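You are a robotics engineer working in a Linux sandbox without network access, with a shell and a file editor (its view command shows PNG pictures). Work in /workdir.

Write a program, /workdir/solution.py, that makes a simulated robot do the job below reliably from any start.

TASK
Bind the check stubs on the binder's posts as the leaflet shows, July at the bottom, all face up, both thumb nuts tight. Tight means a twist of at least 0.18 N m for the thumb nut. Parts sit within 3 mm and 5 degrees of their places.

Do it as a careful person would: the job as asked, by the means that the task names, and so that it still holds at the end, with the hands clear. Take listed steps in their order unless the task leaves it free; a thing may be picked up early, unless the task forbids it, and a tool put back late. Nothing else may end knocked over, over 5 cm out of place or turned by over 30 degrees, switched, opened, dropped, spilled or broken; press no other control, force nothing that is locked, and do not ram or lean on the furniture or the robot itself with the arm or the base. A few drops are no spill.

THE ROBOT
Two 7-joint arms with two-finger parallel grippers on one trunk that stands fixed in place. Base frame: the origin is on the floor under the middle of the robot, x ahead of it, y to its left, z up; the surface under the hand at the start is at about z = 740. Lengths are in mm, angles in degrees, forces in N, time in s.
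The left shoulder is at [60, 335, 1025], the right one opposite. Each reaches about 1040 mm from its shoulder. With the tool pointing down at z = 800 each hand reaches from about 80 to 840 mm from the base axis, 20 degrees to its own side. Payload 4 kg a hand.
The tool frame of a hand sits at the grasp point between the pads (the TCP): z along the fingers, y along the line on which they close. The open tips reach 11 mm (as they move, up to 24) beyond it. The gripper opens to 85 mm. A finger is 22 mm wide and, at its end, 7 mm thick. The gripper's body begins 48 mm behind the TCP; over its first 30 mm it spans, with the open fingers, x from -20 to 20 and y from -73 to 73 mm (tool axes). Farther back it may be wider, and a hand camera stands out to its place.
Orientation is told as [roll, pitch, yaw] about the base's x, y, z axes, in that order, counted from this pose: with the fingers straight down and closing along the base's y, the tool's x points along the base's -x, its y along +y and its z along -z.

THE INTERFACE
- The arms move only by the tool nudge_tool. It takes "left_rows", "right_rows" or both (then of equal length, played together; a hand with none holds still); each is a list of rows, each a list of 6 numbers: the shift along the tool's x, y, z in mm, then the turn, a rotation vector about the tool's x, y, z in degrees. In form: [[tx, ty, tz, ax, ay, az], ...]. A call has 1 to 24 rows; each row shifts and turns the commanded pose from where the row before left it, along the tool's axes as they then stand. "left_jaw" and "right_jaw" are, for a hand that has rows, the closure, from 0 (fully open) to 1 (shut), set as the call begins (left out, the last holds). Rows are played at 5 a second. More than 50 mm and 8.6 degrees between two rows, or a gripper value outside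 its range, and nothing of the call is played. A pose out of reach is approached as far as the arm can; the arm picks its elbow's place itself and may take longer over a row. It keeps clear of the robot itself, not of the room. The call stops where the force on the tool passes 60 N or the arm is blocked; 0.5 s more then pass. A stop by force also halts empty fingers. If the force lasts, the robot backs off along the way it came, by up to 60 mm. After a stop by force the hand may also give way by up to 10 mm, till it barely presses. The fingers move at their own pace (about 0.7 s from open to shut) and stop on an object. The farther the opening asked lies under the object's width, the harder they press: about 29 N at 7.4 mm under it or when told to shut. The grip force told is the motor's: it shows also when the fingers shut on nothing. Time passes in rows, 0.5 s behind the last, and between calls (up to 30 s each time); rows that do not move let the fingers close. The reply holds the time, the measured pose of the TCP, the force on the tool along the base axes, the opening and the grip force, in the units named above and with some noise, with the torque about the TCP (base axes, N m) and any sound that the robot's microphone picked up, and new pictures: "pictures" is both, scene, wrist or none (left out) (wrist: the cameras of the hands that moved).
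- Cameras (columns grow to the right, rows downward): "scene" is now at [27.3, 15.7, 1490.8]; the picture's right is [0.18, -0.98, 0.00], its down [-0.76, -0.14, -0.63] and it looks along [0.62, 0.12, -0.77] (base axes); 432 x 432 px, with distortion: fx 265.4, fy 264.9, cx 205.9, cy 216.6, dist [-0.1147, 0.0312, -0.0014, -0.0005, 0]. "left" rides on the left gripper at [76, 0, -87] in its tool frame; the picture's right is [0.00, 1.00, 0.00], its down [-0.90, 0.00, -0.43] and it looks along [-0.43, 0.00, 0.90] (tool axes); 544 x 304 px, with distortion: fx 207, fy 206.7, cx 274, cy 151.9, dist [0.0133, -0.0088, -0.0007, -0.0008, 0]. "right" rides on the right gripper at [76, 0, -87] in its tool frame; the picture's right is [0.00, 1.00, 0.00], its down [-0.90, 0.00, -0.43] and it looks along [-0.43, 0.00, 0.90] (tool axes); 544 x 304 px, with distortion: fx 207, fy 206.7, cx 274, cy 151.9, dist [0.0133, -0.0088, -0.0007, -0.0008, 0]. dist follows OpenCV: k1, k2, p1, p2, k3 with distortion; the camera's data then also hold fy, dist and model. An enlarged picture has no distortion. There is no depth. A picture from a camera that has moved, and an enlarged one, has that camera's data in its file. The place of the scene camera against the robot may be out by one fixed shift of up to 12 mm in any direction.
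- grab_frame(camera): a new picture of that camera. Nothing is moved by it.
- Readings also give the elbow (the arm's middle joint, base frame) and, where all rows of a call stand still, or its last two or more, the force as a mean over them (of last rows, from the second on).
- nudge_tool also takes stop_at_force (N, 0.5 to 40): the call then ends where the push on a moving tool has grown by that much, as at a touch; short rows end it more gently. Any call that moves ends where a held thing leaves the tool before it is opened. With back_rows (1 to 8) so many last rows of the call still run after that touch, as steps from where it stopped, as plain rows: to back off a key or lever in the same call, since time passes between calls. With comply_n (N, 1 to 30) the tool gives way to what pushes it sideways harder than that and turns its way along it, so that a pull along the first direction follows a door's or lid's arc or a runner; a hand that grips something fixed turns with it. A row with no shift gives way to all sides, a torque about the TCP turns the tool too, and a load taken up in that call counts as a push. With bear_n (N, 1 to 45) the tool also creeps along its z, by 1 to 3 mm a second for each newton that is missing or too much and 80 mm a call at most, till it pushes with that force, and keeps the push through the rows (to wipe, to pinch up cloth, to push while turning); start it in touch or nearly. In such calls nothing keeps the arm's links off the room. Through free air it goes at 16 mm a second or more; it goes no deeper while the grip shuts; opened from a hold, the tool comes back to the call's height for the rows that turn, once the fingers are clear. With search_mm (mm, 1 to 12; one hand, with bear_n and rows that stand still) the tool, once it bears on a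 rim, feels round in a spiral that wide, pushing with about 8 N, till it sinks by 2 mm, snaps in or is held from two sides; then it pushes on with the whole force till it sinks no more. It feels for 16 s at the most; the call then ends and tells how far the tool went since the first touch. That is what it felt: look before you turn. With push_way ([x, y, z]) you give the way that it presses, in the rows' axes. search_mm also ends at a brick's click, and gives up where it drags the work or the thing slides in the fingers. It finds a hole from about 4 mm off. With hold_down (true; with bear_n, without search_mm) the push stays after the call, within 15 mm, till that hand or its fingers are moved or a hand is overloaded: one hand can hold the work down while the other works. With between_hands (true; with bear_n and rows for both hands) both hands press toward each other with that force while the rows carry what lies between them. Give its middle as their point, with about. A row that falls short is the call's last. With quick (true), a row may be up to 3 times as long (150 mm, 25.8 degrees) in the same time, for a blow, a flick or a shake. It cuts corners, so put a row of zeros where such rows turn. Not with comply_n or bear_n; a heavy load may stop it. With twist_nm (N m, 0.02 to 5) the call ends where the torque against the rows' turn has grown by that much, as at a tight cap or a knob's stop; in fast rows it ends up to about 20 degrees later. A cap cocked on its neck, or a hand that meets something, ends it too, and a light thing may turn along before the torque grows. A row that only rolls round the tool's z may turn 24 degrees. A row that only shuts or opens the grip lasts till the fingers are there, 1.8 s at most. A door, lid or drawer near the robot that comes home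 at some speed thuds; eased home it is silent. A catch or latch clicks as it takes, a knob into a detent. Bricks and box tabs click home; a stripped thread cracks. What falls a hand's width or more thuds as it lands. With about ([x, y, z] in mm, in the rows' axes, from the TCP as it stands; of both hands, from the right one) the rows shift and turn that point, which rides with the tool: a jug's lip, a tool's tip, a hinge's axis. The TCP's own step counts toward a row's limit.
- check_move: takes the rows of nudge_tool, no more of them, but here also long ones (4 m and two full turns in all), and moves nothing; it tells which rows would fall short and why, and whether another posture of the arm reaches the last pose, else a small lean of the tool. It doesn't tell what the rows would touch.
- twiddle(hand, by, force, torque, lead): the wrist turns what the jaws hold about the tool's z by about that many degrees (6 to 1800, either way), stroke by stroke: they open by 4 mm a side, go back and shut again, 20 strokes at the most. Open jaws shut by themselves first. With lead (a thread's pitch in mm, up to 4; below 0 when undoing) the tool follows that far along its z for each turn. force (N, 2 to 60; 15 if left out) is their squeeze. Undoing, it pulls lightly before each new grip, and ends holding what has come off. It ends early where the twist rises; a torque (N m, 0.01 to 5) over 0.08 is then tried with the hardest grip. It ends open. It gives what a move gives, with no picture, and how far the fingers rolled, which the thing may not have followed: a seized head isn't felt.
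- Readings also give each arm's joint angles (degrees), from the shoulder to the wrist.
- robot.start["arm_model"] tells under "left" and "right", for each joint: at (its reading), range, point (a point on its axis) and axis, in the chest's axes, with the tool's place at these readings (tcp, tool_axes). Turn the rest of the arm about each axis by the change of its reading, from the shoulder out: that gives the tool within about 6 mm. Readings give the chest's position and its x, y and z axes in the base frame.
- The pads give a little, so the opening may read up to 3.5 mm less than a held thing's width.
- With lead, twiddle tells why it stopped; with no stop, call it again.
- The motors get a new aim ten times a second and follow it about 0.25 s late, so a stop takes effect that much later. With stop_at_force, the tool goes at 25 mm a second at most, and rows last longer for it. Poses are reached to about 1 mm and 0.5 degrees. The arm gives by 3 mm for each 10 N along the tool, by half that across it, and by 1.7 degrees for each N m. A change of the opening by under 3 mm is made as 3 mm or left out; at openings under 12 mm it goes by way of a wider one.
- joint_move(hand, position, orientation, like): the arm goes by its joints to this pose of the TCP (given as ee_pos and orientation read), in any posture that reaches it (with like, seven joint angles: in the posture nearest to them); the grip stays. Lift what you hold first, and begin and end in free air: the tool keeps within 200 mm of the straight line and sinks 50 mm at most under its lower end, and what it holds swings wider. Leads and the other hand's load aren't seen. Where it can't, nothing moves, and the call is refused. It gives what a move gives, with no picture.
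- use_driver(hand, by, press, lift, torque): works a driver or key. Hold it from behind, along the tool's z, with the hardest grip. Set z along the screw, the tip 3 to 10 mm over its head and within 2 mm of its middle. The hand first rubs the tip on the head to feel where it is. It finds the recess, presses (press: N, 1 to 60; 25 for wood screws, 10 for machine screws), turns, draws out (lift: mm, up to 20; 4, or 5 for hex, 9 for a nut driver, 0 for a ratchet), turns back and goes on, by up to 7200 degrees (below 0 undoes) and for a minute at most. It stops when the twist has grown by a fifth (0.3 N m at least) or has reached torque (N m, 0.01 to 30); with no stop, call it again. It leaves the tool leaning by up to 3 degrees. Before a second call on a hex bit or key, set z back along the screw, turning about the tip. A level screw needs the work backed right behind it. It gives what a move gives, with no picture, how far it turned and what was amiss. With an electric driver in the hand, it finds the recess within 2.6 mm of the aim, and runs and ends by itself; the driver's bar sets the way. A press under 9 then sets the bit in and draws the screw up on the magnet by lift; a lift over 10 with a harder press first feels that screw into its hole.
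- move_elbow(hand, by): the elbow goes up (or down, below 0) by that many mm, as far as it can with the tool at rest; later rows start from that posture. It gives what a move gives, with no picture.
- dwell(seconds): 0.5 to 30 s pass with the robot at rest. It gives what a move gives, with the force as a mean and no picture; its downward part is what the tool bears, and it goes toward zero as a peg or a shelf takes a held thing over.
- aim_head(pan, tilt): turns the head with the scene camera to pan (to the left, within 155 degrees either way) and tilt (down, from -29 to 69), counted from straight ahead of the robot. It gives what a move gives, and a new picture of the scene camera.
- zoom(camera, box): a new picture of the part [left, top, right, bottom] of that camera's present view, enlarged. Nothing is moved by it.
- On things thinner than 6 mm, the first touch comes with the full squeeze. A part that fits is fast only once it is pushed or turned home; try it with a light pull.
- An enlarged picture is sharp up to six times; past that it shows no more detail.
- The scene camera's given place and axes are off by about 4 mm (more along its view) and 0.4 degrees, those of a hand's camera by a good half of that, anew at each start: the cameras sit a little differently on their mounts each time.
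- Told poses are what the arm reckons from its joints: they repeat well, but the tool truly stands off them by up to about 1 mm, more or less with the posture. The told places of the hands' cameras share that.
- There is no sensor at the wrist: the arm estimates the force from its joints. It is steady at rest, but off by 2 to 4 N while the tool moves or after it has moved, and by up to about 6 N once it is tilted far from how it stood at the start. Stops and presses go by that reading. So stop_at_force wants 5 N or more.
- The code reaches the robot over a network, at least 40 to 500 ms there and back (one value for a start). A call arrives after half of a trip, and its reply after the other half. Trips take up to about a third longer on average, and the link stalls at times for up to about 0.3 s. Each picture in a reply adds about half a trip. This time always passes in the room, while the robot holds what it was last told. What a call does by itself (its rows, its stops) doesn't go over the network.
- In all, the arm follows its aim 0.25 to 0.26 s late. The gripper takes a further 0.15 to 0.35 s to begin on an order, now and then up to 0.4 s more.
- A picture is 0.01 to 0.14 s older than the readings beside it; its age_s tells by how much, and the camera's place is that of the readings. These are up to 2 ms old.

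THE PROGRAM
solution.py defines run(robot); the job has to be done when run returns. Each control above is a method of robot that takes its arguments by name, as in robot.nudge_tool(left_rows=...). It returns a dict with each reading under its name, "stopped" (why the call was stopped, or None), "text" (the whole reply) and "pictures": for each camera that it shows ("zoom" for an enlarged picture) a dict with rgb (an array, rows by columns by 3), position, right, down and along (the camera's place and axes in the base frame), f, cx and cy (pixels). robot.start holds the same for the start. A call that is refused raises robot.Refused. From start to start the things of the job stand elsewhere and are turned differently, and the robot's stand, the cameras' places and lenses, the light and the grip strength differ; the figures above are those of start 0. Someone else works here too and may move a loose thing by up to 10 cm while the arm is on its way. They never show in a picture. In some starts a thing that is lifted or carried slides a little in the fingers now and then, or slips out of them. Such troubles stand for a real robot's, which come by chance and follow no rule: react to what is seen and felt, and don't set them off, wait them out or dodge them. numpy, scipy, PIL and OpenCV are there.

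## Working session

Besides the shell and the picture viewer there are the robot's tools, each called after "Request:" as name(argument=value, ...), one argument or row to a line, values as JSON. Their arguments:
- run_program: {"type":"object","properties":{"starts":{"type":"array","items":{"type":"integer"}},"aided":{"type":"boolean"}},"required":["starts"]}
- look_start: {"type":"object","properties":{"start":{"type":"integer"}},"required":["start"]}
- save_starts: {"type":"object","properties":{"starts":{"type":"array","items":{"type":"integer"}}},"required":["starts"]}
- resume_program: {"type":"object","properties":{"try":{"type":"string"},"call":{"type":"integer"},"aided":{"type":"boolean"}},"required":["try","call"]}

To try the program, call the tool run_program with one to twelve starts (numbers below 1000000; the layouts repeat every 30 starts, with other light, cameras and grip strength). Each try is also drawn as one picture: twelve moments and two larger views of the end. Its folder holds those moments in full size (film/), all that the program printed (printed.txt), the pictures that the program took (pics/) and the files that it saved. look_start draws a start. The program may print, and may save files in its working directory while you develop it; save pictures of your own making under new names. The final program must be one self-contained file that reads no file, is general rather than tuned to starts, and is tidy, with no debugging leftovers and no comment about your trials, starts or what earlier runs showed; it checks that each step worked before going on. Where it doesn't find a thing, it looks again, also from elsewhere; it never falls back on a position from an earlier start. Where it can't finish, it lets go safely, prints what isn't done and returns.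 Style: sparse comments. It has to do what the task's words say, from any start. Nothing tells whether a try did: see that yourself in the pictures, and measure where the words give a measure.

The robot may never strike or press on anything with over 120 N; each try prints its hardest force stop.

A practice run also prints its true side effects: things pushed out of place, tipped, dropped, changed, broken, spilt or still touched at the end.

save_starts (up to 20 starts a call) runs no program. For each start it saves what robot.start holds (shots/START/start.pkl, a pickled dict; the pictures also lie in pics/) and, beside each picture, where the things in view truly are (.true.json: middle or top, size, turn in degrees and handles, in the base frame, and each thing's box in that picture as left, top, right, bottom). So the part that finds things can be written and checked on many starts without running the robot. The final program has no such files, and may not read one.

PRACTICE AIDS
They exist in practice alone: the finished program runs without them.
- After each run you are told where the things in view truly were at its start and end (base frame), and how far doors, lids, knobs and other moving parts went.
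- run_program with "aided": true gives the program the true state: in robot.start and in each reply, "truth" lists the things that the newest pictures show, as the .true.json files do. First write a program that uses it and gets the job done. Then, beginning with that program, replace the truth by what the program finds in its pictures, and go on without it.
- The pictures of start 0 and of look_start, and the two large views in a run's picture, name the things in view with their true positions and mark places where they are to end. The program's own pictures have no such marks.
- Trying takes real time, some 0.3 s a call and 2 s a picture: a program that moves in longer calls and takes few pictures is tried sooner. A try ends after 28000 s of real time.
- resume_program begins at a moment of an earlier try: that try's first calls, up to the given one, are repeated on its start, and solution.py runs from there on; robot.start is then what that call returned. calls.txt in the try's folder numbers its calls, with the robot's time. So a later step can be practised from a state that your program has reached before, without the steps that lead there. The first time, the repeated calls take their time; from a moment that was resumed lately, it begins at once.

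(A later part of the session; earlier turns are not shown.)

View /workdir/pics/a.png

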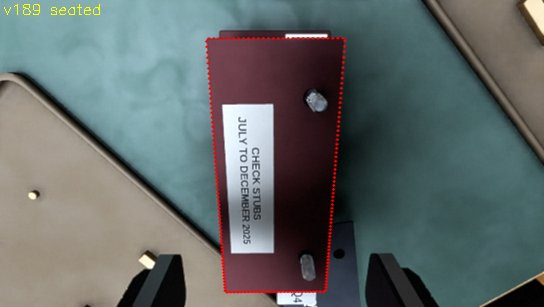

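```bash
cd /workdir && cat src/30_things.py src/35_survey.py
```

```text
# ---------------------------------------------------------------- the things

def grid(half_x, half_y, step):
    x, y = np.meshgrid(np.arange(-half_x, half_x + 0.1, step), np.arange(-half_y, half_y + 0.1, step))
    return np.column_stack([x.ravel(), y.ravel(), 0 * x.ravel()])


def corners(pose, half, margin=0.0):
    x, y = np.add(half, margin)
    return apply(pose, [(-x, -y, 0), (x, -y, 0), (x, y, 0), (-x, y, 0)])


class Sheet:
    """A flat part. Its frame is the middle of its face, with the holes toward +y."""

    def __init__(self, name, colour, thick, half=(62.5, 27.0), tab=0):
        self.name, self.colour, self.thick, self.half = name, colour, thick, half
        self.width = 2 * half[1]
        self.holes = np.concatenate([circle(3.75, (x, HOLE_Y, 0), 32) for x in (-POST_X, POST_X)])
        border = rectangle(*half)
        x, y, _ = border.mean(1).T
        self.border = border[(x < half[0] - 0.1) | (y * tab <= 0)]
        self.outline = np.concatenate([self.border, self.holes])
        self.flanks = np.concatenate([border[np.abs(y) > half[1] - 0.1], self.holes])
        rim = rectangle(half[0] + 12 * abs(tab), half[1], 4)[:, 0]
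        self.box = np.concatenate([rim, rim - (0, 0, thick)])
        self.face = grid(56, 22, 4)
        self.margins = [grid(50, 2, 2) + (0, y, 0) for y in (-22, 22)] + [grid(2, 18, 2) + (x, 0, 0) for x in (-57, 57)]
        self.depth = min(8.0, thick + 4.0)
        self.leeway = 5.5 if thick > 5 else 6.5
        self.squeeze = self.width - (8 if thick > 5 else 4)
        self.res = 1.0
        self.gape = self.width + 11
        self.slack = (5, 5, 8, 5, 5, 5)
        self.fair = self.good = 1.35
        self.tint = self.home = None

    def edges(self, view, pose):
        return self.outline

    def ways_to_lie(self, view, guess):
        """Poses that it may have near the guess: the level ones, then the tilted ones."""
        flat = resting(self, guess)
        yield flat + [guess]
        yield [pose for pose in find_slanted(view, self) if apart(pose, guess) < 70][:4]
        yield [shift(z=np.abs(np.sin(np.radians([pitch, roll]))) @ self.half) @ pose @ turn(roll, pitch)
               for pose in flat[::2] for roll in (0, -12, 12, -25, 25, -40, 40, -57, 57)
               for pitch in (0, -8, 8, -17, 17, -28, 28, -40, 40) if np.hypot(roll, pitch) < 60]


class Base:
    """The binder's back, with the silver strip that bears the posts."""
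    name, colour, half = "binder", MAROON, (68.5, 33.0)
    border = rectangle(*half)
    outline = np.concatenate([border, line((-67, 6, 0), (67, 6, 0), 2)])
    face = grid(60, 12, 4) - (0, 15, 0)


class Ring:
    """A washer or a nut, of tiers (radius, top, bottom). Its frame is the middle of its upper face."""

    def __init__(self, name, colour, *tiers):
        radius, self.thick = tiers[0][0], -tiers[-1][2]
        self.name, self.colour, self.tiers, self.half = name, colour, tiers, (radius, radius)
        self.width = 2 * radius
        self.holes = circle(3.3, count=32)
        self.border = circle(radius, count=48)
        self.outline = self.flanks = np.concatenate([self.border, self.holes])
        self.face = circle(0.65 * radius)[:, 0]
        self.margins = [self.face]
        self.depth = min(self.thick + 1.0, 12.5)
        self.leeway = self.depth - 2.5
        self.squeeze = 0.0
        self.res = 0.35
        self.gape = self.width + 11
        self.slack = (5, 5, 8, 6, 6, 0)
        self.fair, self.good = (1.4, 1.6) if len(tiers) == 1 else (1.1, 1.5)
        self.tint = colour

    def edges(self, view, pose):
        """The edges that the camera sees."""
        toward = unit(apply(inv(pose), view.eye))
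        side = unit(np.cross(toward, (0, 0, 1)))
        pieces = [self.holes, self.holes - (0, 0, self.thick)] if abs(toward[2]) > 0.3 else []
        for radius, top, bottom in self.tiers:
            pieces += [circle(radius, (0, 0, z)) for z in (top, bottom)]
            pieces += [line(k * side + (0, 0, top), k * side + (0, 0, bottom), 1.5) for k in (-radius, radius)]
        edges = np.concatenate(pieces)
        x, y, z = (edges.mean(1) + np.arange(0.5, 28, 0.5)[:, None, None] * toward).T
        hidden = np.any([(np.hypot(x, y) < radius - 0.15)
                         & (z < top - 0.1) & (z > bottom + 0.1) for radius, top, bottom in self.tiers], (0, 2))
        return edges[~hidden & (np.abs(unit(edges[:, 1] - edges[:, 0]) @ toward) < 0.9)]

    def ways_to_lie(self, view, guess):
        """Poses that it may have near the guess: the level ones, then the tilted ones."""
        flat, middle = resting(self, guess), shift(z=-self.thick / 2)
        sided = len(self.tiers) > 1
        yield flat + [other_side(self, pose) for pose in flat if sided] + [guess]
        yield [flat[1] @ middle @ turn(z=bearing) @ turn(x=tilt) @ inv(middle) for tilt in (20, 35, 50, 70, 90) + (110, 130, 145, 160) * sided
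               for bearing in range(0, 360, 10 if tilt == 90 else 20)]


def resting(part, guess):
    """Level poses at the heights that a part near the guess may have."""
    low = guess[2, 3] < TABLE + 45
    floors = TABLE + np.array([0, 6, 12, 23]) if low else guess[2, 3] - part.thick + np.array([-10, 0, 10, -20])
    return [level(*guess[:2, 3], floor + part.thick, yaw_of(guess)) for floor in floors]


def other_side(part, pose):
    return pose @ shift(z=-part.thick) @ turn(y=180)


def upper_side(part, pose):
    """The pose of the side that is turned up."""
    on_edge = isinstance(part, Ring) and tilt_of(pose) > ON_EDGE
    return other_side(part, pose) if pose[2, 2] < 0 and not on_edge else pose


def make_sheets():
    return [Sheet("July stubs", (230, 160, 200), 11),
            Sheet("August stubs", (235, 224, 120), 11),
            Sheet("September stubs", (131, 207, 158), 11),
            Sheet("third quarter divider", (80, 88, 104), 2, tab=-1),
            Sheet("October stubs", (240, 176, 107), 11),
            Sheet("November stubs", (114, 183, 240), 11),
            Sheet("December stubs", (185, 151, 235), 11),
            Sheet("fourth quarter divider", (241, 245, 248), 2, tab=1),
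            Sheet("cover", MAROON, 4, (63.5, 28.0))]


def make_rings():
    return ([Ring("washer", (150, 150, 160), (10.5, 0, -6)) for _ in range(2)],
            [Ring("thumb nut", (130, 90, 20), (13, 0, -9), (8, -9, -14)) for _ in range(2)])


def post_outline(view, tip):
    """The flat tip of a post, its chamfer and the flanks of its thread, in the tip's frame."""
    eye = apply(inv(tip), view.eye)
    slant = np.hypot(eye[0], eye[1]) / eye[2]
    arc = np.degrees(np.arcsin(min(1.0, 0.5 / max(slant, 0.01))))
    count = int(arc / 8) + 1
    pieces = [circle(2.0, count=40), circle(3.0, (0, 0, -2), count, 90, 90 + arc),
              circle(3.0, (0, 0, -2), count, 270 - arc, 270)]
    pieces += [line((0, side, -2), (0, side, -12), 0.3 / np.clip(slant, 0.05, 0.8)) for side in (-3, 3)]
    return apply(turn(z=np.degrees(np.arctan2(eye[1], eye[0]))), np.concatenate(pieces))


def find_tip(view, tip, reach):
    res = max(0.12, 0.8 * view.grain(tip[:3, 3]))
    tip, _ = search(view, tip, post_outline(view, tip), reach, res)
    return fit([(view, post_outline(view, tip))], tip, SLIDE, (0.4, 0.25, 0.2))


# ---------------------------------------------------------------- finding things on the table

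AREA = level(590, 0, TABLE)
AREA_HALF = (380, 620)
GLARE = 235
LEAFLET = np.array([(-210, 0, 0), (210, 0, 0), (210, 134, 265), (-210, 134, 265)], float)
REGION = [(x, y, TABLE) for x in (190, 1000) for y in (-640, 0, 640)] + [(1000, 0, 1000)]


def find_leaflet(view):
    """The middle of the leaning board's foot, with +y toward its back."""
    outline = np.concatenate([line(a, b, 25) for a, b in zip(LEAFLET, np.roll(LEAFLET, -1, 0))])
    small = cv2.resize(view.rgb, None, fx=0.25, fy=0.25, interpolation=cv2.INTER_AREA)
    field = edge_field(small, 1.0, floor=0.1)
    places = grid(230, 330, 7) + (750, 0, TABLE)
    best = (-1.0, None)
    for yaw in range(-120, -59, 2):
        ends = view.project(apply(turn(z=yaw), outline) + places[:, None, None])
        along = ends[:, :, 1] - ends[:, :, 0]
        angle = 2 * np.arctan2(along[..., 0], -along[..., 1])
        at = (ends.mean(2) / 4 - 0.375).astype(np.float32)
        value = cv2.remap(field, at[..., 0], at[..., 1], cv2.INTER_LINEAR)
        score = (value[..., 0] * np.cos(angle) + value[..., 1] * np.sin(angle)).mean(1)
        best = max(best, (score.max(), level(*places[score.argmax()], yaw)), key=first)
    return best[1]


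def behind_leaflet(view, leaflet, points):
    """Which points of the room the board hides."""
    board, pixels = view.project(apply(leaflet, LEAFLET)), view.project(points)
    sides = np.array([(pixels - a) @ [a[1] - b[1], b[0] - a[0]] for a, b in zip(board, np.roll(board, -1, 0))])
    return (sides > 0).all(0) | (sides < 0).all(0)


def leaflet_gap(leaflet, points):
    """At least how far points are from the leaflet's stand."""
    x, y, z = apply(inv(leaflet), points).T
    return np.max([np.abs(x) - 215, z - 272, 0.41 * z - 0.91 * y, 0.97 * (y - 200) + 0.25 * z], 0)


class Stack:
    """What is on the binder: the top layer, the height of its face and the uppermost ring on each post."""

    def __init__(self, top=Base, height=BASE_TOP, rings=()):
        self.top, self.height, self.rings = top, height, dict(rings)

    def level_of(self, part):
        """The height of a part's face once it is put on."""
        return part.thick + (NUT_START if part.name == "thumb nut" else self.height)

    def plus(self, part, post):
        if post is None:
            return Stack(part, self.level_of(part))
        return Stack(self.top, self.height, {**self.rings, post: part})

    def gap(self, points):
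        """At least how far points in the binder's frame are from the stack and the posts."""
        x, y, z = points.T
        posts = np.maximum(np.hypot(np.abs(x) - POST_X, y) - (13 if self.rings else 3), z - 7)
        pile = np.max([np.abs(x) - 70, np.abs(y + HOLE_Y) - 33, z + POST_TOP - self.height], 0)
        return np.minimum(posts, pile)

    def top_edges(self):
        """The top layer's edges, less those that rings may hide."""
        edges = self.top.outline
        for post in self.rings:
            edges = edges[np.linalg.norm(edges[:, 0] - (post, HOLE_Y, 0), axis=1) > 20]
        return edges

    def outline(self):
        """The top layer with the posts or rings over it, in the frame of its face."""
        pieces = [self.top_edges()]
        for x in POSTS:
            if x in self.rings:
                pieces.append(self.rings[x].border + (x, HOLE_Y, min(self.level_of(self.rings[x]), POST_TOP + 2) - self.height))
            else:
                pieces += [line((x + dx, HOLE_Y + dy, 5), (x + dx, HOLE_Y + dy, POST_TOP - self.height), 8)
                           for dx, dy in ((2.5, 0), (-2.5, 0), (0, 2.5), (0, -2.5))]
        return np.concatenate(pieces)

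    def to_face(self):
        """From the binder's frame, midway between the posts' tips, to the top layer's."""
        return shift(0, -HOLE_Y, self.height - POST_TOP)


def find_binder(view, leaflet, stack):
    """The binder's frame, or None."""
    top, best = stack.top, (None, 0.3)
    for pose, _ in candidates(view, shift(z=stack.height - TABLE) @ AREA, top.border, AREA_HALF, 2.5,
                              np.arange(0, 180, 4), 30, 30):
        for guess in (pose, pose @ turn(z=180)):
            gap = colour_gap(colour_at(view, guess, top.face), top.colour)
            if gap < 0.45 and not behind_leaflet(view, leaflet, guess[:3, 3]):
                guess, score = search(view, guess, stack.outline(), 10, 1.25, np.arange(-6, 7, 1.5))
                best = max(best, (guess @ inv(stack.to_face()), score - 0.5 * gap), key=second)
    note(None, "binder", *best, view=view)  # DBG
    return best[0]


def find_sheets(view, sheets, is_free):
    """For each sheet, the rectangle that suits its colour, if there is one."""
    found = []
    for pose, score in candidates(view, shift(z=18) @ AREA, sheets[0].border, AREA_HALF, 2.5,
                                  np.arange(0, 180, 4), 20, 60):
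        if score > 0.25 and is_free(pose):
            pose = max(pose, pose @ turn(z=180), key=lambda way: search(view, way, sheets[0].holes, 4, 1.0)[1])
            found.append((pose, score, colour_at(view, pose, sheets[0].face)))
    cost = np.ones((len(sheets), len(found) + len(sheets)))
    for i, sheet in enumerate(sheets):
        for j, (pose, score, colour) in enumerate(found):
            cost[i, j] = 2.0 * colour_gap(colour, sheet.colour) + 1.5 * max(0.0, 0.7 - score)
    return [found[j][0] if j < len(found) else None for j in linear_sum_assignment(cost)[1]]


def find_patches(view, leaflet, part):
    """Patches of a part's colour and size, the likeliest first."""
    sheet = isinstance(part, Sheet)
    res, size = (2.5, 6000) if sheet else (1.25, 3.3 * part.half[0] ** 2)
    points = apply(shift(z=18) @ AREA, grid(*AREA_HALF, res)).reshape(int(2 * AREA_HALF[1] / res) + 1, -1, 3)
    pixels = view.project(points)
    gap = colour_gap(view.sample(pixels), part.tint) / (2.5 if is_brass(part.tint) and not sheet else 1.0)
    gap += ~view.inside(pixels) | behind_leaflet(view, leaflet, points)
    found = []
    for limit in (0.1, 0.15, 0.21):
        labels, _ = ndimage.label(ndimage.binary_opening(ndimage.binary_closing(gap < limit), iterations=2))
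        shares = np.bincount(labels.ravel()) * res ** 2 / size
        for label in np.flatnonzero((shares > 0.2) & (shares < 1.9)):
            middle, (length, width), yaw = cv2.minAreaRect(points[labels == label][:, :2].astype(np.float32))
            if max(length, width) < 2 * part.half[0] + 35:
                pose = level(*middle, TABLE + 18, yaw + 90 * (length < width))
                found.append((limit + 0.3 * abs(shares[label] - 1), pose))
    return distinct(pose for _, pose in sorted(found, key=first))


def plain_patches(view, colour):
    """The four corners of each large patch of a colour that no edge crosses."""
    smooth = cv2.GaussianBlur(tone(view.rgb), (0, 0), 0.8)
    slope, gap = np.linalg.norm(np.gradient(smooth, axis=(0, 1)), axis=(0, 3)), colour_gap(view.rgb, colour)
    for limit, steep in ((0.2, 0.1), (0.35, 0.06), (0.5, 0.04), (0.5, 0.1)):
        labels, _ = ndimage.label((gap < limit) & (slope < steep))
        sizes = np.bincount(labels.ravel())
        for label in 1 + np.argsort(-sizes[1:])[:12]:
            if sizes[label] > 400:
                outer = cv2.convexHull(np.float32(np.argwhere(ndimage.binary_dilation(labels == label))[:, ::-1]))
                if len(outer) > 4:
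                    yield cv2.approxPolyN(outer, 4).reshape(-1, 2)[::-1]


def find_slanted(view, sheet):
    """Poses of a sheet in any attitude, from the corners of its face, the likeliest first."""
    found = []
    for quad in plain_patches(view, sheet.colour):
        for k in range(2):
            _, spins, places, errors = cv2.solvePnPGeneric(corners(np.eye(4), sheet.half), np.roll(quad, k, 0),
                                                           view.intrinsics(), view.dist, flags=cv2.SOLVEPNP_IPPE)
            for spin, place, error in zip(spins, places, errors):
                pose = view.pose @ twist(np.r_[place.ravel(), np.degrees(spin.ravel())])
                if abs(pose[2, 3] - TABLE - 50) < 110 and error[0] * view.grain(pose[:3, 3]) < 12:
                    pose, quality = fit([(view, sheet.border)], pose, (15, 15, 30, 15, 15, 10), (8, 5, 3, 2, 1))
                    low = apply(pose, sheet.box)[:, 2].min() - TABLE
                    if quality > 0.7 and -30 < low < 110 and is_measurable(view, sheet, pose):
                        found.append((quality - min(0.2, abs(low) / 200), pose))
    return [upper_side(sheet, pose) for _, pose in sorted(found, key=first, reverse=True)]


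def distinct(poses):
    kept = []
    for pose in poses:
        if all(apart(pose, other) > 20 for other in kept):
            kept.append(pose)
    return kept


def is_brass(colour):
    red, green, blue = np.moveaxis(colour, -1, 0)
    return (blue < 0.5 * red) & (0.5 * red < green) & (green < red)


def find_rings(view, ring, plane, reach):
    """Circles that may be such a ring lying on the plane, as (pose, score), the likeliest first."""
    found = []
    for pose, score in candidates(view, plane @ shift(z=ring.thick), ring.outline, reach, 1.0, (0,), 8, 80):
        colour = colour_at(view, pose, ring.face)
        if score > 0.45 and (is_brass(colour) == is_brass(ring.colour) or colour[0] > GLARE):
            found.append((pose, score))
    return found


# ---------------------------------------------------------------- measuring a part from close by

def flatten(pose, limit):
    if tilt_of(pose) >= limit:
        return pose
    return level(*pose[:3, 3], yaw_of(pose)) @ (DOWN if pose[2, 2] < 0 else np.eye(4))


def best_match(view, poses, outline, reach, res, turns=(0.0,)):
    return max((search(view, pose, outline, reach, res, turns) for pose in poses), key=second)


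def footprint(view, part, pose, half, res):
    """The picture around a part from above, what is seen of it, and each point's distance from the part."""
    plane = level(*apply(pose, (0, 0, -part.thick / 2)))
    image, seen = view.patch(plane, half * res, res)
    rims = view.cast(plane, apply(inv(plane) @ pose, part.edges(view, pose)[:, 0]))
    if isinstance(part, Sheet):
        rims = view.cast(plane, apply(inv(plane) @ pose, part.box))
    outside = cv2.fillConvexPoly(np.ones(seen.shape, np.uint8), cv2.convexHull(np.int32(rims / res + half + 0.5)), 0)
    return image, seen, ndimage.distance_transform_edt(outside) * res


def is_printed(view, pose):
    """Whether a sheet shows its printed face."""
    return np.percentile(detail(tone(view.patch(pose @ shift(0, -6), (36, 9), 0.3)[0]).mean(2)), 90) > 0.06


def shows_hub(view, nut, pose):
    """Whether a nut that lies flat has its hub turned up."""
    disc = pose if pose[2, 2] > 0 else pose @ shift(z=nut.tiers[0][2])
    radius = np.hypot(*np.mgrid[-48:49, -48:49]) / 4
    return np.percentile(detail(tone(view.patch(disc, 12, 0.25)[0][..., 0]))[np.abs(radius - 8) < 2], 90) > 0.062


def looks_like(view, ring, pose):
    """Whether the thing at pose has the ring's metal and, if on edge, its two ends."""
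    image, _, distance = footprint(view, ring, pose, 50, 0.5)
    inside, around = (is_brass(image[part]).mean() for part in (distance == 0, (distance > 2) & (distance < 8)))
    note(None, "looks", inside, around)  # DBG
    if is_brass(ring.colour):
        return tilt_of(pose) < ON_EDGE or inside > 0.3 + 2 * around
    edges = ring.edges(view, pose)
    walls = edges[np.abs(edges[:, 1, 2] - edges[:, 0, 2]) > 0.1]
    if tilt_of(pose) < ON_EDGE or len(walls) < 2:
        return inside < 0.3
    ends = [search(view, pose, end, 0.8, ring.res)[1] for end in np.array_split(walls, 2)]
    note(None, "ends", ends)  # DBG
    return inside < 0.3 and min(ends) > 0.4 and sum(ends) > 1.2


def is_measurable(view, part, pose):
    """A sheet seen edge on would match any line."""
    return isinstance(part, Ring) or abs(unit(view.eye - pose[:3, 3]) @ pose[:3, 2]) > 0.3


def refine(views, part, guess):
    """Fits a part to one or two views; returns the merit and the pose."""
    sheet = isinstance(part, Sheet)
    poses, turns = ((guess, guess @ turn(z=180)), (-1.5, 0, 1.5)) if sheet else ((guess,), (0,))
    sights = [(view, best_match(view, poses, part.edges(view, guess), 4 if view is views[-1] else 12, part.res, turns)[0])
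              for view in views]
    start = pose = sights[-1][1]
    if len(views) > 1 and not sheet:
        start = pose = shift(*crossing(sights) - pose[:3, 3]) @ pose
    for spans in ((4, 3, 2) if sheet else (2, 1), (1, 0.6)):
        pose, quality = fit([(view, part.edges(view, pose)) for view in views], pose, part.slack, spans)
    view = views[-1]
    if abs(pose[2, 3] - start[2, 3]) > 15 or not (is_measurable if sheet else looks_like)(view, part, pose):
        return 0.0, pose
    if part.name == "thumb nut" and len(views) > 1 and tilt_of(pose) < 25 and shows_hub(view, part, pose) == (pose[2, 2] > 0):
        return 0.0, pose
    return quality + np.mean([search(view, pose, part.edges(view, pose), 1, part.res)[1] for view in views]), pose


def locate(views, part, guess, reach):
    """The pose of a part near the guess, or None."""
    view, turns = views[-1], np.r_[-12:13:3, 168:193:3] if isinstance(part, Sheet) else (0,)
    merit, pose = 0.0, None
    for poses in part.ways_to_lie(view, guess):
        rough = [search(view, way, part.edges(view, way), reach, 1.6 * part.res, turns) for way in poses
                 if is_measurable(view, part, way)]
        fits = [refine(views, part, way) for way, _ in sorted(rough, key=second)[-6:]]
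        merit, pose = max(fits + [(merit, pose)], key=first)
        note(None, "locate", merit, pose, pose[2, 2])  # DBG
        if merit > part.good:
            break
    return pose if merit > part.fair - 0.2 * (isinstance(part, Sheet) and len(views) > 1) else None


def find_clutter(view, part, pose, others):
    """A function that tells how close points around a part are to other things, from 0 to 1.

    It goes by the edges in the picture and by the corners of the things known to lie about."""
    half, res = 320, 0.5
    middle = apply(pose, (0, 0, -part.thick / 2))
    image, seen, distance = footprint(view, part, pose, half, res)
    smooth = cv2.GaussianBlur(tone(image + 120), (0, 0), 1.5)
    labels, _ = ndimage.label(seen & (np.linalg.norm(np.gradient(smooth, axis=(0, 1)), axis=(0, 3)) > 0.037))
    taken = np.uint8((labels > 0) & (np.bincount(labels.ravel())[labels] > 25))
    for other in others:
        cv2.fillConvexPoly(taken, np.int32((other - middle)[:, :2] / res + half), 1)
    taken[distance < 3], taken[0, 0] = 0, 1
    nearness = np.clip(1 - ndimage.distance_transform_edt(taken == 0) * res / 3, 0, 1)
    find_clutter.map = nearness, image  # DBG

    def at(points):
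        return ndimage.map_coordinates(nearness, np.moveaxis(points - middle, -1, 0)[1::-1] / res + half, order=1)

    return at


def hindrance(nearness):
    """The cost of fingertips among clutter; one corner that lands on something stops them."""
    return 2 * nearness.mean() + 2 * np.sort(nearness)[-len(nearness) // 16:].mean()
```

```bash
cd /workdir && cat src/40_hand.py; sed -n 1,380p src/50_job.py
```

```text
# ---------------------------------------------------------------- the hands

STILL = [0.0] * 6
FULL = 85.0
PARK_JOINTS = [-55, 9, -46, 93, 7, 80, 97]
ARM = (275.0, 727.0)
WRIST = (0, 0, -309.5)


def tip_reach(opening):
    """How far the fingertips stand beyond the TCP."""
    return np.sqrt(57.15 ** 2 - (opening / 2 - 5.1) ** 2) - 32.5


def hull(opening):
    """Points on the outside of the gripper, its camera and the wrist."""
    jaw = opening / 2
    slices = [(0, 11, jaw + 7, 22), (0, 11, jaw + 11, 0), (0, 16, jaw + 30, -25), (0, 20, min(jaw + 42, 73), -50),
              (0, 20, min(jaw + 50, 73), -75), (0, 40, 55, -100), (78, 22, 24, -80), (78, 28, 24, -110),
              (25, 70, 45, -135), (0, 60, 60, -170), (0, 65, 65, -230)]
    points = np.concatenate([rectangle(half_x, half_y, 7)[:, 0] + (x, 0, z) for x, half_x, half_y, z in slices])
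    return points[(points[:, 2] < -30) | (np.abs(points[:, 1]) >= jaw)]


def fingertips(opening):
    """Points on the fingers' ends and a little way up, with a margin."""
    tip = grid(12, 4.5, 1.5) + (0, opening / 2 + 3.5, tip_reach(opening))
    tips = np.r_[tip, tip * (1, -1, 1)]
    return np.r_[tips, tips - (0, 0, 8)]


class Hand:
    def __init__(self, robot, readings, name):
        self.robot, self.readings, self.name = robot, readings, name
        self.side = 1 if name == "left" else -1
        self.shoulder = shift(60, 335 * self.side, 1025)
        self.rest = level(380, 440 * self.side, 1080, 90 * self.side) @ DOWN
        self.lens = View(robot.start["pictures"][name])
        self.mount = inv(self.pose) @ self.lens.told
        self.fix = np.eye(4)
        self.aim = self.pose
        self.hold = np.eye(4)
        self.stuck = False

    def read(self, key):
        return self.readings[f"{self.name}_{key}"]

    @property
    def pose(self):
        pose = shift(*self.read("ee_pos"))
        pose[:3, :3] = Rotation.from_euler("xyz", self.read("orientation"), degrees=True).as_matrix()
        return pose @ DOWN

    @property
    def load(self):
        """The pose of the part in the jaws."""
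        return self.pose @ self.hold

    def call(self, control, **arguments):
        reply = getattr(self.robot, control)(**arguments)
        self.readings.update(reply)
        return reply

    def play(self, rows, opening=None, **options):
        """Plays rows; returns why they were stopped, if they were."""
        if opening is not None:
            options[f"{self.name}_jaw"] = float(np.clip(1 - opening / FULL, 0, 1))
        for start in range(0, len(rows), 24):
            batch = [[float(v) for v in row] for row in rows[start:start + 24]]
            stopped = self.call("nudge_tool", **{f"{self.name}_rows": batch}, **options)["stopped"]
            for row in batch:
                self.aim = self.aim @ twist(row)
            miss = untwist(inv(self.aim) @ self.pose)
            if not stopped and (np.linalg.norm(miss[:3]) > 20 or np.linalg.norm(miss[3:]) > 6):
                stopped, self.stuck = "the arm fell short", True
                note(self, "SHORT", self.aim, miss, text=True)  # DBG
            if stopped:
                self.aim = self.pose
                return stopped
        return None

    def azimuth(self, pose):
        dx, dy = pose[:2, 3] - self.shoulder[:2, 3]
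        return np.degrees(np.arctan2(dy, dx)) * self.side

    def winding(self, pose):
        """The tool's yaw against the arm's plane; the wrist allows about 10 to 345."""
        return (self.side * lean_and_yaw(pose)[1] - self.azimuth(pose)) % 360

    def upright(self, x, y, z, winding):
        return level(x, y, z, self.side * (winding + self.azimuth(shift(x, y)))) @ DOWN

    def stretch(self, pose):
        return np.linalg.norm(apply(pose, WRIST) - self.shoulder[:3, 3])

    def reaches(self, pose):
        return ARM[0] <= self.stretch(pose) <= ARM[1]

    def leaned(self, pose, pivot=None):
        """The pose, leant toward the shoulder or away from it as far as the arm's length asks."""
        pivot = shift(*(pose if pivot is None else pivot)[:3, 3]) @ turn(z=self.side * self.azimuth(pose))
        for angle in np.arange(0, 60, 0.5) * np.sign(np.mean(ARM) - self.stretch(pose)):
            leaning = pivot @ turn(y=angle) @ inv(pivot) @ pose
            if self.reaches(leaning):
                break
        return leaning

    def path(self, start, goal, speed):
        (lean, yaw), (last_lean, last_yaw) = lean_and_yaw(start), lean_and_yaw(goal)
        spin = wrap(last_yaw - yaw)
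        if abs(spin) > 25:
            wound = self.winding(goal) + self.azimuth(goal) - self.winding(start) - self.azimuth(start)
            spin += 360 * round((self.side * wound - spin) / 360)
        way = goal[:3, 3] - start[:3, 3]
        count = int(max(np.linalg.norm(way) / (speed / 5), np.hypot(spin, np.linalg.norm(last_lean - lean)) / 8)) + 1
        return [shift(*start[:3, 3] + way * share) @ turn(*lean + (last_lean - lean) * share) @ turn(z=yaw + spin * share) @ DOWN
                for share in np.arange(1, count + 1) / count]

    def rows(self, goals, speed):
        poses = [self.aim]
        for goal in goals:
            poses += self.path(poses[-1], goal, speed)
        return [untwist(inv(a) @ b) for a, b in zip(poses, poses[1:])]

    def move(self, *goals, speed=200.0, opening=None, **options):
        stopped = self.play(self.rows(goals, speed) + [STILL] * 2, opening, **options)
        miss = untwist(inv(self.aim) @ self.pose)
        if np.abs(miss).max() > 3.5 or stopped and not options: note(self, "missed", goals[-1], self.winding(goals[-1]), miss, text=True)  # DBG
        self.aim = self.aim @ twist(miss * (1.0 if np.linalg.norm(miss[:3]) > 1.0 else 0.5))
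        return stopped

    def roll(self, by, step, opening=None, **options):
        count = int(abs(by) / step) + 1
        return self.play([[0, 0, 0, 0, 0, by / count]] * count, opening, **options)

    def raised(self, pose, height):
        return self.leaned(shift(z=max(0.0, height - pose[2, 3])) @ pose)

    def set_jaws(self, opening):
        self.play([STILL] * 5, opening)
        if self.read("gripper_force") < 3 and abs(self.read("opening") - opening) > 3:
            self.play([STILL] * 10)

    def home(self):
        self.call("joint_move", hand=self.name, position=self.rest[:3, 3].tolist(),
                  orientation=[0, 0, 90 * self.side], like=PARK_JOINTS)
        self.aim, self.stuck = self.rest, False

    def holds(self, part):
        return self.read("gripper_force") > 3 and abs(self.read("opening") - part.width + 1) < 4

    def look(self, points=None):
        """A picture, enlarged to the given points of the room."""
        if points is None:
            return View(self.robot.grab_frame(camera=self.name)["pictures"][self.name], self.fix)
        pixels = self.lens.project(points, self.pose @ self.mount @ self.fix)
        return View(enlarge(self.robot, self.name, pixels, self.lens.size), self.fix)


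# ---------------------------------------------------------------- the job

CRUISE = POST_TOP + 50
LOW = TABLE + 65
BERTH = 170.0
STEEP = 24.0
NUT_DOWN = POST_TOP + 1
MEETING = shift(430, 0, 935)
JIGGLES = ((0, 0, 0), (0, 0.6, 0), (0, -0.6, 0), (0.6, 0, 0), (-0.6, 0, 0))
TRIES = 24
POOR, FAIR, FIRM = range(3)


class Trouble(Exception):
    """A step did not work."""


class Missing(Trouble):
    """A thing is not to be seen from anywhere."""


def backed(part, tool, by):
    """A pose on the way to a grip: along the tool for a sheet, straight over a ring."""
    return tool @ shift(z=-by) if isinstance(part, Sheet) else shift(z=by) @ tool


class Job:
    def __init__(self, robot):
        self.robot = robot
        readings = dict(robot.start)
        self.hands = [Hand(robot, readings, name) for name in ("left", "right")]
        self.sheets = make_sheets()
        self.washers, self.nuts = make_rings()
        self.done, self.lifted, self.tight = [], set(), set()
        self.spots, self.bad_grips, self.tried, self.failures = {}, [], [], 0
        self.stack = Stack()
        self.binder = self.leaflet = None
        self.scene_shift = np.eye(4)

    # Moving about

    def detour(self, pose):
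        """A point in front of the leaflet, for a pose beside it."""
        back = apply(inv(self.leaflet), pose[:3, 3])[1] + 60
        return [shift(*self.leaflet[:3, 1] * -back) @ pose] if back > 20 and pose[2, 3] < 1050 else []

    def travel(self, hand, goal, opening=None, height=CRUISE):
        for other in self.hands:
            if other is not hand and apart(other.aim, other.rest) > 5 and goal is not hand.rest:
                self.travel(other, other.rest)
        rise, over = hand.raised(hand.aim, height), hand.raised(goal, height)
        way = self.detour(rise) + self.detour(over) if apart(rise, over) > 60 else []
        stopped = hand.move(rise, *way, over, hand.leaned(goal), opening=opening)
        if stopped:
            raise Trouble(stopped)

    def carry(self, hand, goal):
        """Brings a part to the goal, low over the table except near the binder."""
        line_ = np.linspace(hand.aim[:2, 3], goal[:2, 3])
        near = np.flatnonzero(np.linalg.norm(line_ - self.face()[:2, 3], axis=1) < BERTH)
        if len(near) and near[0] > 0:
            self.travel(hand, shift(*line_[near[0] - 1] - goal[:2, 3], LOW - goal[2, 3]) @ goal, height=LOW)
        self.travel(hand, goal, height=CRUISE if len(near) else LOW)

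    def park(self):
        for hand in self.hands:
            if apart(hand.aim, hand.rest) > 5:
                self.travel(hand, hand.rest)

    def unwind(self, hand):
        """Brings an arm that has run into the end of a joint back to its usual posture."""
        with suppress(Trouble):
            self.travel(hand, shift(*hand.rest[:3, 3] - hand.aim[:3, 3]) @ hand.aim, height=CRUISE + 80)
        hand.home()

    def nearest(self, pose):
        return min(self.hands, key=lambda hand: apart(hand.shoulder, pose))

    def overhead(self, hand, pose, height):
        """A tool pose over a sheet's pose, the way round that suits the wrist."""
        tools = [level(*pose[:2, 3], height, yaw_of(pose) + flip) @ DOWN for flip in (0, 180)]
        return min(tools, key=lambda tool: abs(hand.winding(tool) - 175))

    # Looking over the table

    def head_view(self):
        self.park()
        whole = View(self.robot.aim_head(pan=0, tilt=52)["pictures"]["scene"])
        view = self.shifted(View(panorama(self.robot, "scene", whole, REGION, 900)))
        self.leaflet = find_leaflet(view)
        return view

    def shifted(self, view):
        return View(view.picture, inv(view.told) @ self.scene_shift @ view.told)

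    def overviews(self):
        """Views of the whole table, each with whether it is the head's."""
        yield self.head_view(), True
        stands = [(hand, level(540, 250 * hand.side, 1050, yaw * hand.side) @ DOWN) for hand in self.hands for yaw in (90, -90)]
        if self.binder is not None:
            hand = self.nearest(self.binder)
            stands.insert(0, (hand, level(*self.face()[:2, 3], 1010, 180) @ DOWN))
        for hand, stand in stands:
            self.travel(hand, stand)
            yield View(panorama(self.robot, hand.name, hand.look(), REGION, 380), hand.fix), False
            self.park()

    def survey(self, view, from_head):
        """Notes where the loose parts seem to be; returns further places worth a look for each ring."""
        face = self.face()
        homes = np.array([sheet.home[:2, 3] for sheet in self.sheets if sheet.home is not None])

        def is_free(pose):
            x, y = view.cast(face, apply(inv(face), pose[:3, 3]))
            return not behind_leaflet(view, self.leaflet, pose[:3, 3]) and (abs(x) > 60 or abs(y) > 27)

        def onto_stack(pose, height):
            plane = shift(z=height - face[2, 3]) @ face
            x, y = view.cast(plane, apply(inv(plane), pose[:3, 3]))
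            return level(*apply(plane, (x, y, 0)), yaw_of(pose)) if abs(x) < 60 and abs(y) < 30 else pose

        def is_near(pose):
            if len(homes) < len(self.sheets) - 1:
                return True
            return (pose[:2, 3] > homes.min(0) - (110, 150)).all() and (pose[:2, 3] < homes.max(0) + (300, 150)).all()

        sheets, hunches = [sheet for sheet in self.sheets if sheet not in self.done], {}
        for sheet, match in zip(sheets, find_sheets(view, sheets, is_free) if sheets else []):
            spots = [] if match is None else [match]
            if from_head and sheet.tint is not None:
                spots = [onto_stack(patch, POST_TOP) for patch in find_patches(view, self.leaflet, sheet)[:3]] + spots
            elif from_head and spots:
                sheet.tint = colour_at(view, match, sheet.face)
                sheet.home = level(*match[:2, 3], BAR_TOP, yaw_of(match))
            if sheet in self.lifted:
                spots = [pose for pose in find_slanted(view, sheet)[:2] if tilt_of(pose) > STEEP] + spots
            self.spots[sheet] = distinct(pose for pose in spots if is_near(pose) and self.is_borne(sheet, pose))
        for rings in (self.washers, self.nuts) if not sheets else ():
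            ring = rings[0]
            circles = [pair for pair in find_rings(view, ring, shift(z=2) @ AREA, AREA_HALF) if is_free(pair[0])]
            circles = sorted(circles + find_rings(view, ring, face, (62, 26)), key=second, reverse=True)
            patches = [(onto_stack(patch, face[2, 3] + ring.thick), 0) for patch in find_patches(view, self.leaflet, ring)]
            found = [(pose, score) for pose, score in circles + patches if self.is_loose(ring, pose) and is_near(pose)]
            spots = distinct(pose for pose, score in found if score > 0.56)
            hunches.update(dict.fromkeys(rings, distinct(map(first, found))[len(spots):][:3]))
            self.spots.update(dict.fromkeys(rings, spots[:3]))
            note(self, "rings", [(p[:3, 3], s) for p, s in found][:4])  # DBG
        note(self, "survey", [len(v) for v in self.spots.values()], view=view)  # DBG
        return hunches

    def is_borne(self, part, pose, doubt=0.0):
        """Whether a part at this pose is at a height where something can bear it."""
        top = POST_TOP + 25 if apart(pose, self.face()) < 130 else TABLE + 70
        return TABLE - 3 - doubt < apply(pose, (0, 0, -part.thick / 2))[2] < top + doubt

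    def is_loose(self, ring, pose):
        return all(apart(pose, self.binder @ shift(post)) > 12
                   for post, other in self.stack.rings.items() if other.thick >= ring.thick)

    def guesses(self, part):
        """Places to look for a part: from the last survey, then from new ones."""
        hunches, views = [], self.overviews()
        while True:
            while self.spots.get(part):
                yield self.spots[part].pop(0)
            yield from hunches
            view = next(views, None)
            if view is None:
                return
            hunches = self.survey(*view).get(part, [])

    # Measuring the binder

    def face(self):
        return self.binder @ self.stack.to_face()

    def confirm_binder(self, sight, *stacks):
        """Looks for the binder with sight(): where it last was, else wherever it seems to be now."""
        last = self.binder
        if last is not None and sight():
            return
        for view, _ in self.overviews():
            for stack in (self.stack, *stacks):
                self.binder = find_binder(view, self.leaflet, stack)
                if self.binder is not None and sight():
                    return
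                self.binder = last
        raise Missing("the binder is not to be seen")

    def sight_binder(self, hand):
        """Finds the binder by its top layer; the hand is empty."""
        face = self.face()
        self.travel(hand, self.overhead(hand, face, max(CRUISE, self.stack.height + 95)))
        view = hand.look(corners(face, self.stack.top.half, 35))
        turns = np.arange(-20, 21, 2)
        pose, score = search(view, face, self.stack.outline(), 32, 1.0, np.r_[turns, turns + 180])
        pose, quality = fit([(view, self.stack.top_edges())], pose, FLAT, (2, 1, 0.6))
        note(self, "sight", pose, score, quality, view=view, show=[(pose, self.stack.top.outline)])  # DBG
        if quality > 0.5:
            self.binder = pose @ inv(self.stack.to_face())
        return quality > 0.5

    def sight_posts(self, hand, posts=POSTS, reach=7, leeway=1.5):
        """Measures the tips of the posts; returns the sightings, or None."""
        sights = []
        for x in posts:
            tip = self.binder @ shift(x)
            view = hand.look(np.r_[corners(tip, (3, 3), reach), corners(tip @ shift(z=-12), (3, 3), reach)])
            tip, quality = find_tip(view, tip, reach)
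            note(self, "tip", tip, quality, view=view, show=[(tip, post_outline(view, tip))], quiet=quality > 0.6)  # DBG
            if quality < 0.45:
                return None
            sights.append((view, x, tip[:3, 3]))
        if len(posts) == 1:
            self.binder = level(*sights[0][2], yaw_of(self.binder)) @ shift(-posts[0])
            return sights
        a, b = sights[0][2], sights[1][2]
        if abs(np.linalg.norm(b - a) - 2 * POST_X) > leeway:
            return None
        self.binder = level(*(a + b) / 2, np.degrees(np.arctan2(*(b - a)[1::-1])))
        return sights

    def calibrate(self, hand, needed):
        """Finds how the hand's camera sits on its mount, from the posts seen from several sides."""
        self.confirm_binder(lambda: self.sight_binder(hand))
        sights = []
        for winding, lift in ((70, 35), (160, 70), (250, 35), (160, 35)):
            if hand.move(hand.leaned(hand.upright(*self.binder[:2, 3], POST_TOP + lift, winding) @ shift(-25))):
                return False
            sights += self.sight_posts(hand, reach=12, leeway=6.0) or []

        def errors(guess):
            binder = level(*guess[6:8], POST_TOP, guess[8])
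            misses = [(view.project(apply(binder, (x, 0, 0)), view.told @ twist(guess[:6])) - view.project(tip))
                      * view.grain(tip) / 0.1 for view, x, tip in sights]
            return np.concatenate(misses + [guess[:3] / 2, guess[3:6] / 0.25])

        best = least_squares(errors, [0] * 6 + [*self.binder[:2, 3], yaw_of(self.binder)], loss="soft_l1")
        note(self, "calib", best.x, len(sights), np.abs(best.fun).max() / 10)  # DBG
        good = (np.abs(best.fun[:-6]).reshape(-1, 2) < 7).all(1)
        if good.sum() >= 5:
            hand.fix = twist(best.x[:6])
            self.binder = level(*best.x[6:8], POST_TOP, best.x[8])
        return good.sum() >= needed

    # Taking a part

    def sheet_grips(self, hand, sheet, pose):
        """Grips across a sheet. A thin one off its bars is pinched with a corner of the pads."""
        steep, thin = tilt_of(pose) > STEEP, sheet.thick < 5
        corner = thin and not steep and bool(self.failures or tilt_of(pose) > 3 or abs(pose[2, 3] - BAR_TOP - 3) > 6)
        roll = np.degrees(np.arctan2(pose[2, 1], pose[2, 2]))
        ignored = roll - np.clip(roll - thin * np.clip(roll, -12, 12), -35, 35)
        pose = pose @ turn(x=-ignored) @ shift(z=-sheet.half[1] * abs(np.sin(np.radians(ignored))))
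        pitches = (0, -18, 18, -35, 35) if steep else (-15, 15) if corner else (0,)
        for flip, aside, pitch in product((0, 180), (0, -15, 15, -30, 30, -45, 45), pitches):
            grip = level(aside, 0, 3 * corner - sheet.depth, flip) @ DOWN @ turn(y=pitch) @ shift(z=-tip_reach(sheet.width))
            tool = hand.leaned(pose @ grip)
            winding = max(abs(hand.winding(end) - 175) for end in ((tool,) if steep else (tool, self.binder @ grip)))
            cost = winding / 160 + max(0, winding - 165) + abs(aside) / 45 + 0.4 * (abs(aside) > 20)
            if steep or corner:
                cost += (tilt_of(tool) / 35) ** 2 + max(pitch / 120, -pitch / 40) + tilt_of(inv(tool) @ pose @ grip) / 5
            yield cost, tool

    def ring_grips(self, hand, ring, pose):
        """Grips across a ring, leaning only about the line on which the jaws close."""
        on_edge = tilt_of(pose) > ON_EDGE
        ways = []
        for pitch in (0, 6, -6, 10, -10, 14, -14, 18, -18, 22, -22, 27, -27, 33, -33, 40, -40):
            for aside in (0, -3, 3, -5.5, 5.5):
                middle = aside + np.clip(pitch / 2.5, -5, 5)
                depth = ring.depth - ring.thick / 2 - 11 * abs(np.sin(np.radians(pitch)))
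                if abs(middle) < 7:
                    ways.append((abs(aside) / 100 + abs(pitch) / 80,
                                 shift(middle, 0, depth) @ turn(y=pitch) @ shift(z=-tip_reach(ring.width))))
        for winding in range(15, 341, 5):
            upright = hand.upright(*apply(pose, (0, 0, -ring.thick / 2)), winding)
            x, y, z = pose[:3, 2] @ upright[:3, :3]
            square = upright if on_edge else upright @ turn(y=np.degrees(np.arctan(x / z)))
            for cost, way in ways if abs(y) < 0.2 else ():
                if hand.reaches(shift(z=8) @ square @ way):
                    yield cost + abs(winding - 170) / 3000 + 3 * abs(y) + 0.3 * (on_edge and x < 0), square @ way

    def room(self, points):
        """At least how far points are from the stack and the leaflet."""
        return min(self.stack.gap(apply(inv(self.binder), points)).min(), leaflet_gap(self.leaflet, points).min() - 8)

    def crowding(self, tool, body):
        """Grows from 0 as the gripper's body comes near the stack, the leaflet or what lies on the table."""
        points = apply(tool, body)
        return max(0, 4 - self.room(points)) / 4 + max(0, TABLE + 25 - points[body[:, 2] < -40, 2].min()) / 10

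    def best_grip(self, hand, part, pose, clutter=None):
        """The tool pose that takes the part best, or None."""
        body, tips = hull(part.gape), fingertips(part.gape)
        grips = (self.sheet_grips if isinstance(part, Sheet) else self.ring_grips)(hand, part, pose)
        best = (np.inf, None)
        for cost, tool in sorted(grips, key=first):
            if cost > best[0]:
                break
            sight = np.linspace(pose[:3, 3], apply(shift(z=40) @ tool @ hand.mount, (0, 0, 0)), 20)[4:]
            cost += self.crowding(tool, body) + max(0, 14 - self.room(sight)) / 25
            cost += sum(closeness(tool, bad, 5) for bad in self.bad_grips if abs(tool[:3, 1] @ bad[:3, 1]) > 0.96)
            if clutter:
                cost += hindrance(clutter(apply(tool, tips))) + abs(wrap(yaw_of(tool) - yaw_of(hand.aim))) / 1500
            best = min(best, (cost, tool), key=first)
        return best[1]

    def is_wanted(self, view, part, pose):
        """Whether the thing at pose is this part, and loose."""
        if not self.is_borne(part, pose, 25):
            return False
        if isinstance(part, Ring):
            return self.is_loose(part, pose)
        colour = colour_at(view, pose, part.face)
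        gaps = {other: colour_gap(colour, other.colour) for other in self.sheets if other not in self.done}
        note(self, "colour", colour, gaps[part], min(gaps.values()))  # DBG
        return gaps[part] < min(0.5, min(gaps.values()) + 0.12)

    def clutter(self, view, part, pose):
        return find_clutter(view, part, pose, [corners(sheet.home, sheet.half, -5) for sheet in self.sheets
                                               if sheet.home is not None and sheet not in self.lifted | {part}])

    def is_clear(self, tool, opening):
        return self.crowding(tool, hull(opening)) < 1.25

    def viewpoint(self, hand, part, tool, lifts, backs):
        """The first pose over a grip that is clear of the stack and the leaflet, or None."""
        if tool is None:
            return None
        stands = (hand.leaned(backed(part, tool, lift) @ shift(-back)) for lift in lifts for back in backs)
        return next((stand for stand in stands if self.is_clear(shift(z=-8) @ stand, part.gape + 10)), None)

    def inspect(self, hand, part, guess):
        """Measures a part from two places; returns its pose and a grip for it, or None."""
        sheet = isinstance(part, Sheet)
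        stand = self.viewpoint(hand, part, self.best_grip(hand, part, guess), (110, 140, 170),
                               (0, 25, -25) if sheet else (35, 15, -10, -35))
        if stand is None:
            return None
        self.travel(hand, stand, part.gape)
        far = hand.look(corners(guess, part.half, 35))
        rough = locate([far], part, guess, 34)
        if rough is not None and not self.is_wanted(far, part, rough):
            rough = locate([far], part, guess, 10)
        note(self, "far " + part.name, rough, view=far, show=[(guess, part.outline) if rough is None else (rough, part.edges(far, rough))])  # DBG
        if rough is None or not self.is_wanted(far, part, rough):
            return None
        pose = upper_side(part, flatten(rough, 3 if sheet else 18))
        clutter = self.clutter(far, part, pose)
        stand = self.viewpoint(hand, part, self.best_grip(hand, part, pose, clutter), (40, 60, 80, 100, 120), (0,))
        if stand is None:
            return None
        self.travel(hand, stand, height=max(hand.aim[2, 3], CRUISE))
        near = hand.look(corners(pose, part.half, 14))
        pose = locate([far, near], part, rough, 10)
        note(self, "near", pose, view=near, show=[] if pose is None else [(pose, part.edges(near, pose))], truth=part)  # DBG
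        if pose is None or not self.is_borne(part, pose):
            return None
        pose = flatten(pose, 3 if sheet else 8)
        if sheet and not is_printed(near, pose) and not is_printed(far, pose):
            pose = other_side(part, pose)
        return pose, self.best_grip(hand, part, upper_side(part, pose), clutter)

    def rubs(self, hand, part, pose):
        """Ways to slide a part with the shut fingertips pressed on it, as (cost, tool, steps)."""
        points = apply(pose, grid(0.4 * part.half[0], 0.4 * part.half[1], 0.4 * part.half[1]))
        tools = (hand.leaned(hand.upright(*point, winding) @ turn(y=pitch)) @ shift(z=-tip_reach(0.0))
                 for point in points for winding in range(25, 326, 15) for pitch in (0, -12, 12))
        tool = min(tools, key=lambda tool: self.crowding(tool, hull(0.0)) + apart(tool, pose) / 60
                   + abs(hand.winding(tool) - 175) / 1000)
        yield 0.3 + min(1.5, tilt_of(pose) / 8) + max(0, tilt_of(pose) - 45) / 5 + 4 * (part.thick < 5), tool, circle(1.0, count=36)[:, 0], 0.0

    def pushes(self, hand, sheet, pose, clutter):
        """Ways to push a sheet by an edge, or to swing it by an end."""
        heading = yaw_of(pose @ turn(z=90) if abs(pose[2, 1]) > abs(pose[2, 0]) else pose)
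        for angle, aside, spin in product(range(0, 360, 90), (0, -62, 62), range(0, 360, 90)):
            frame = level(*pose[:2, 3], 0, heading + angle) @ shift(aside)
            points = apply(inv(frame) @ pose, sheet.box)
            _, y, z = points[np.abs(points[:, 0]) < 9].T
```

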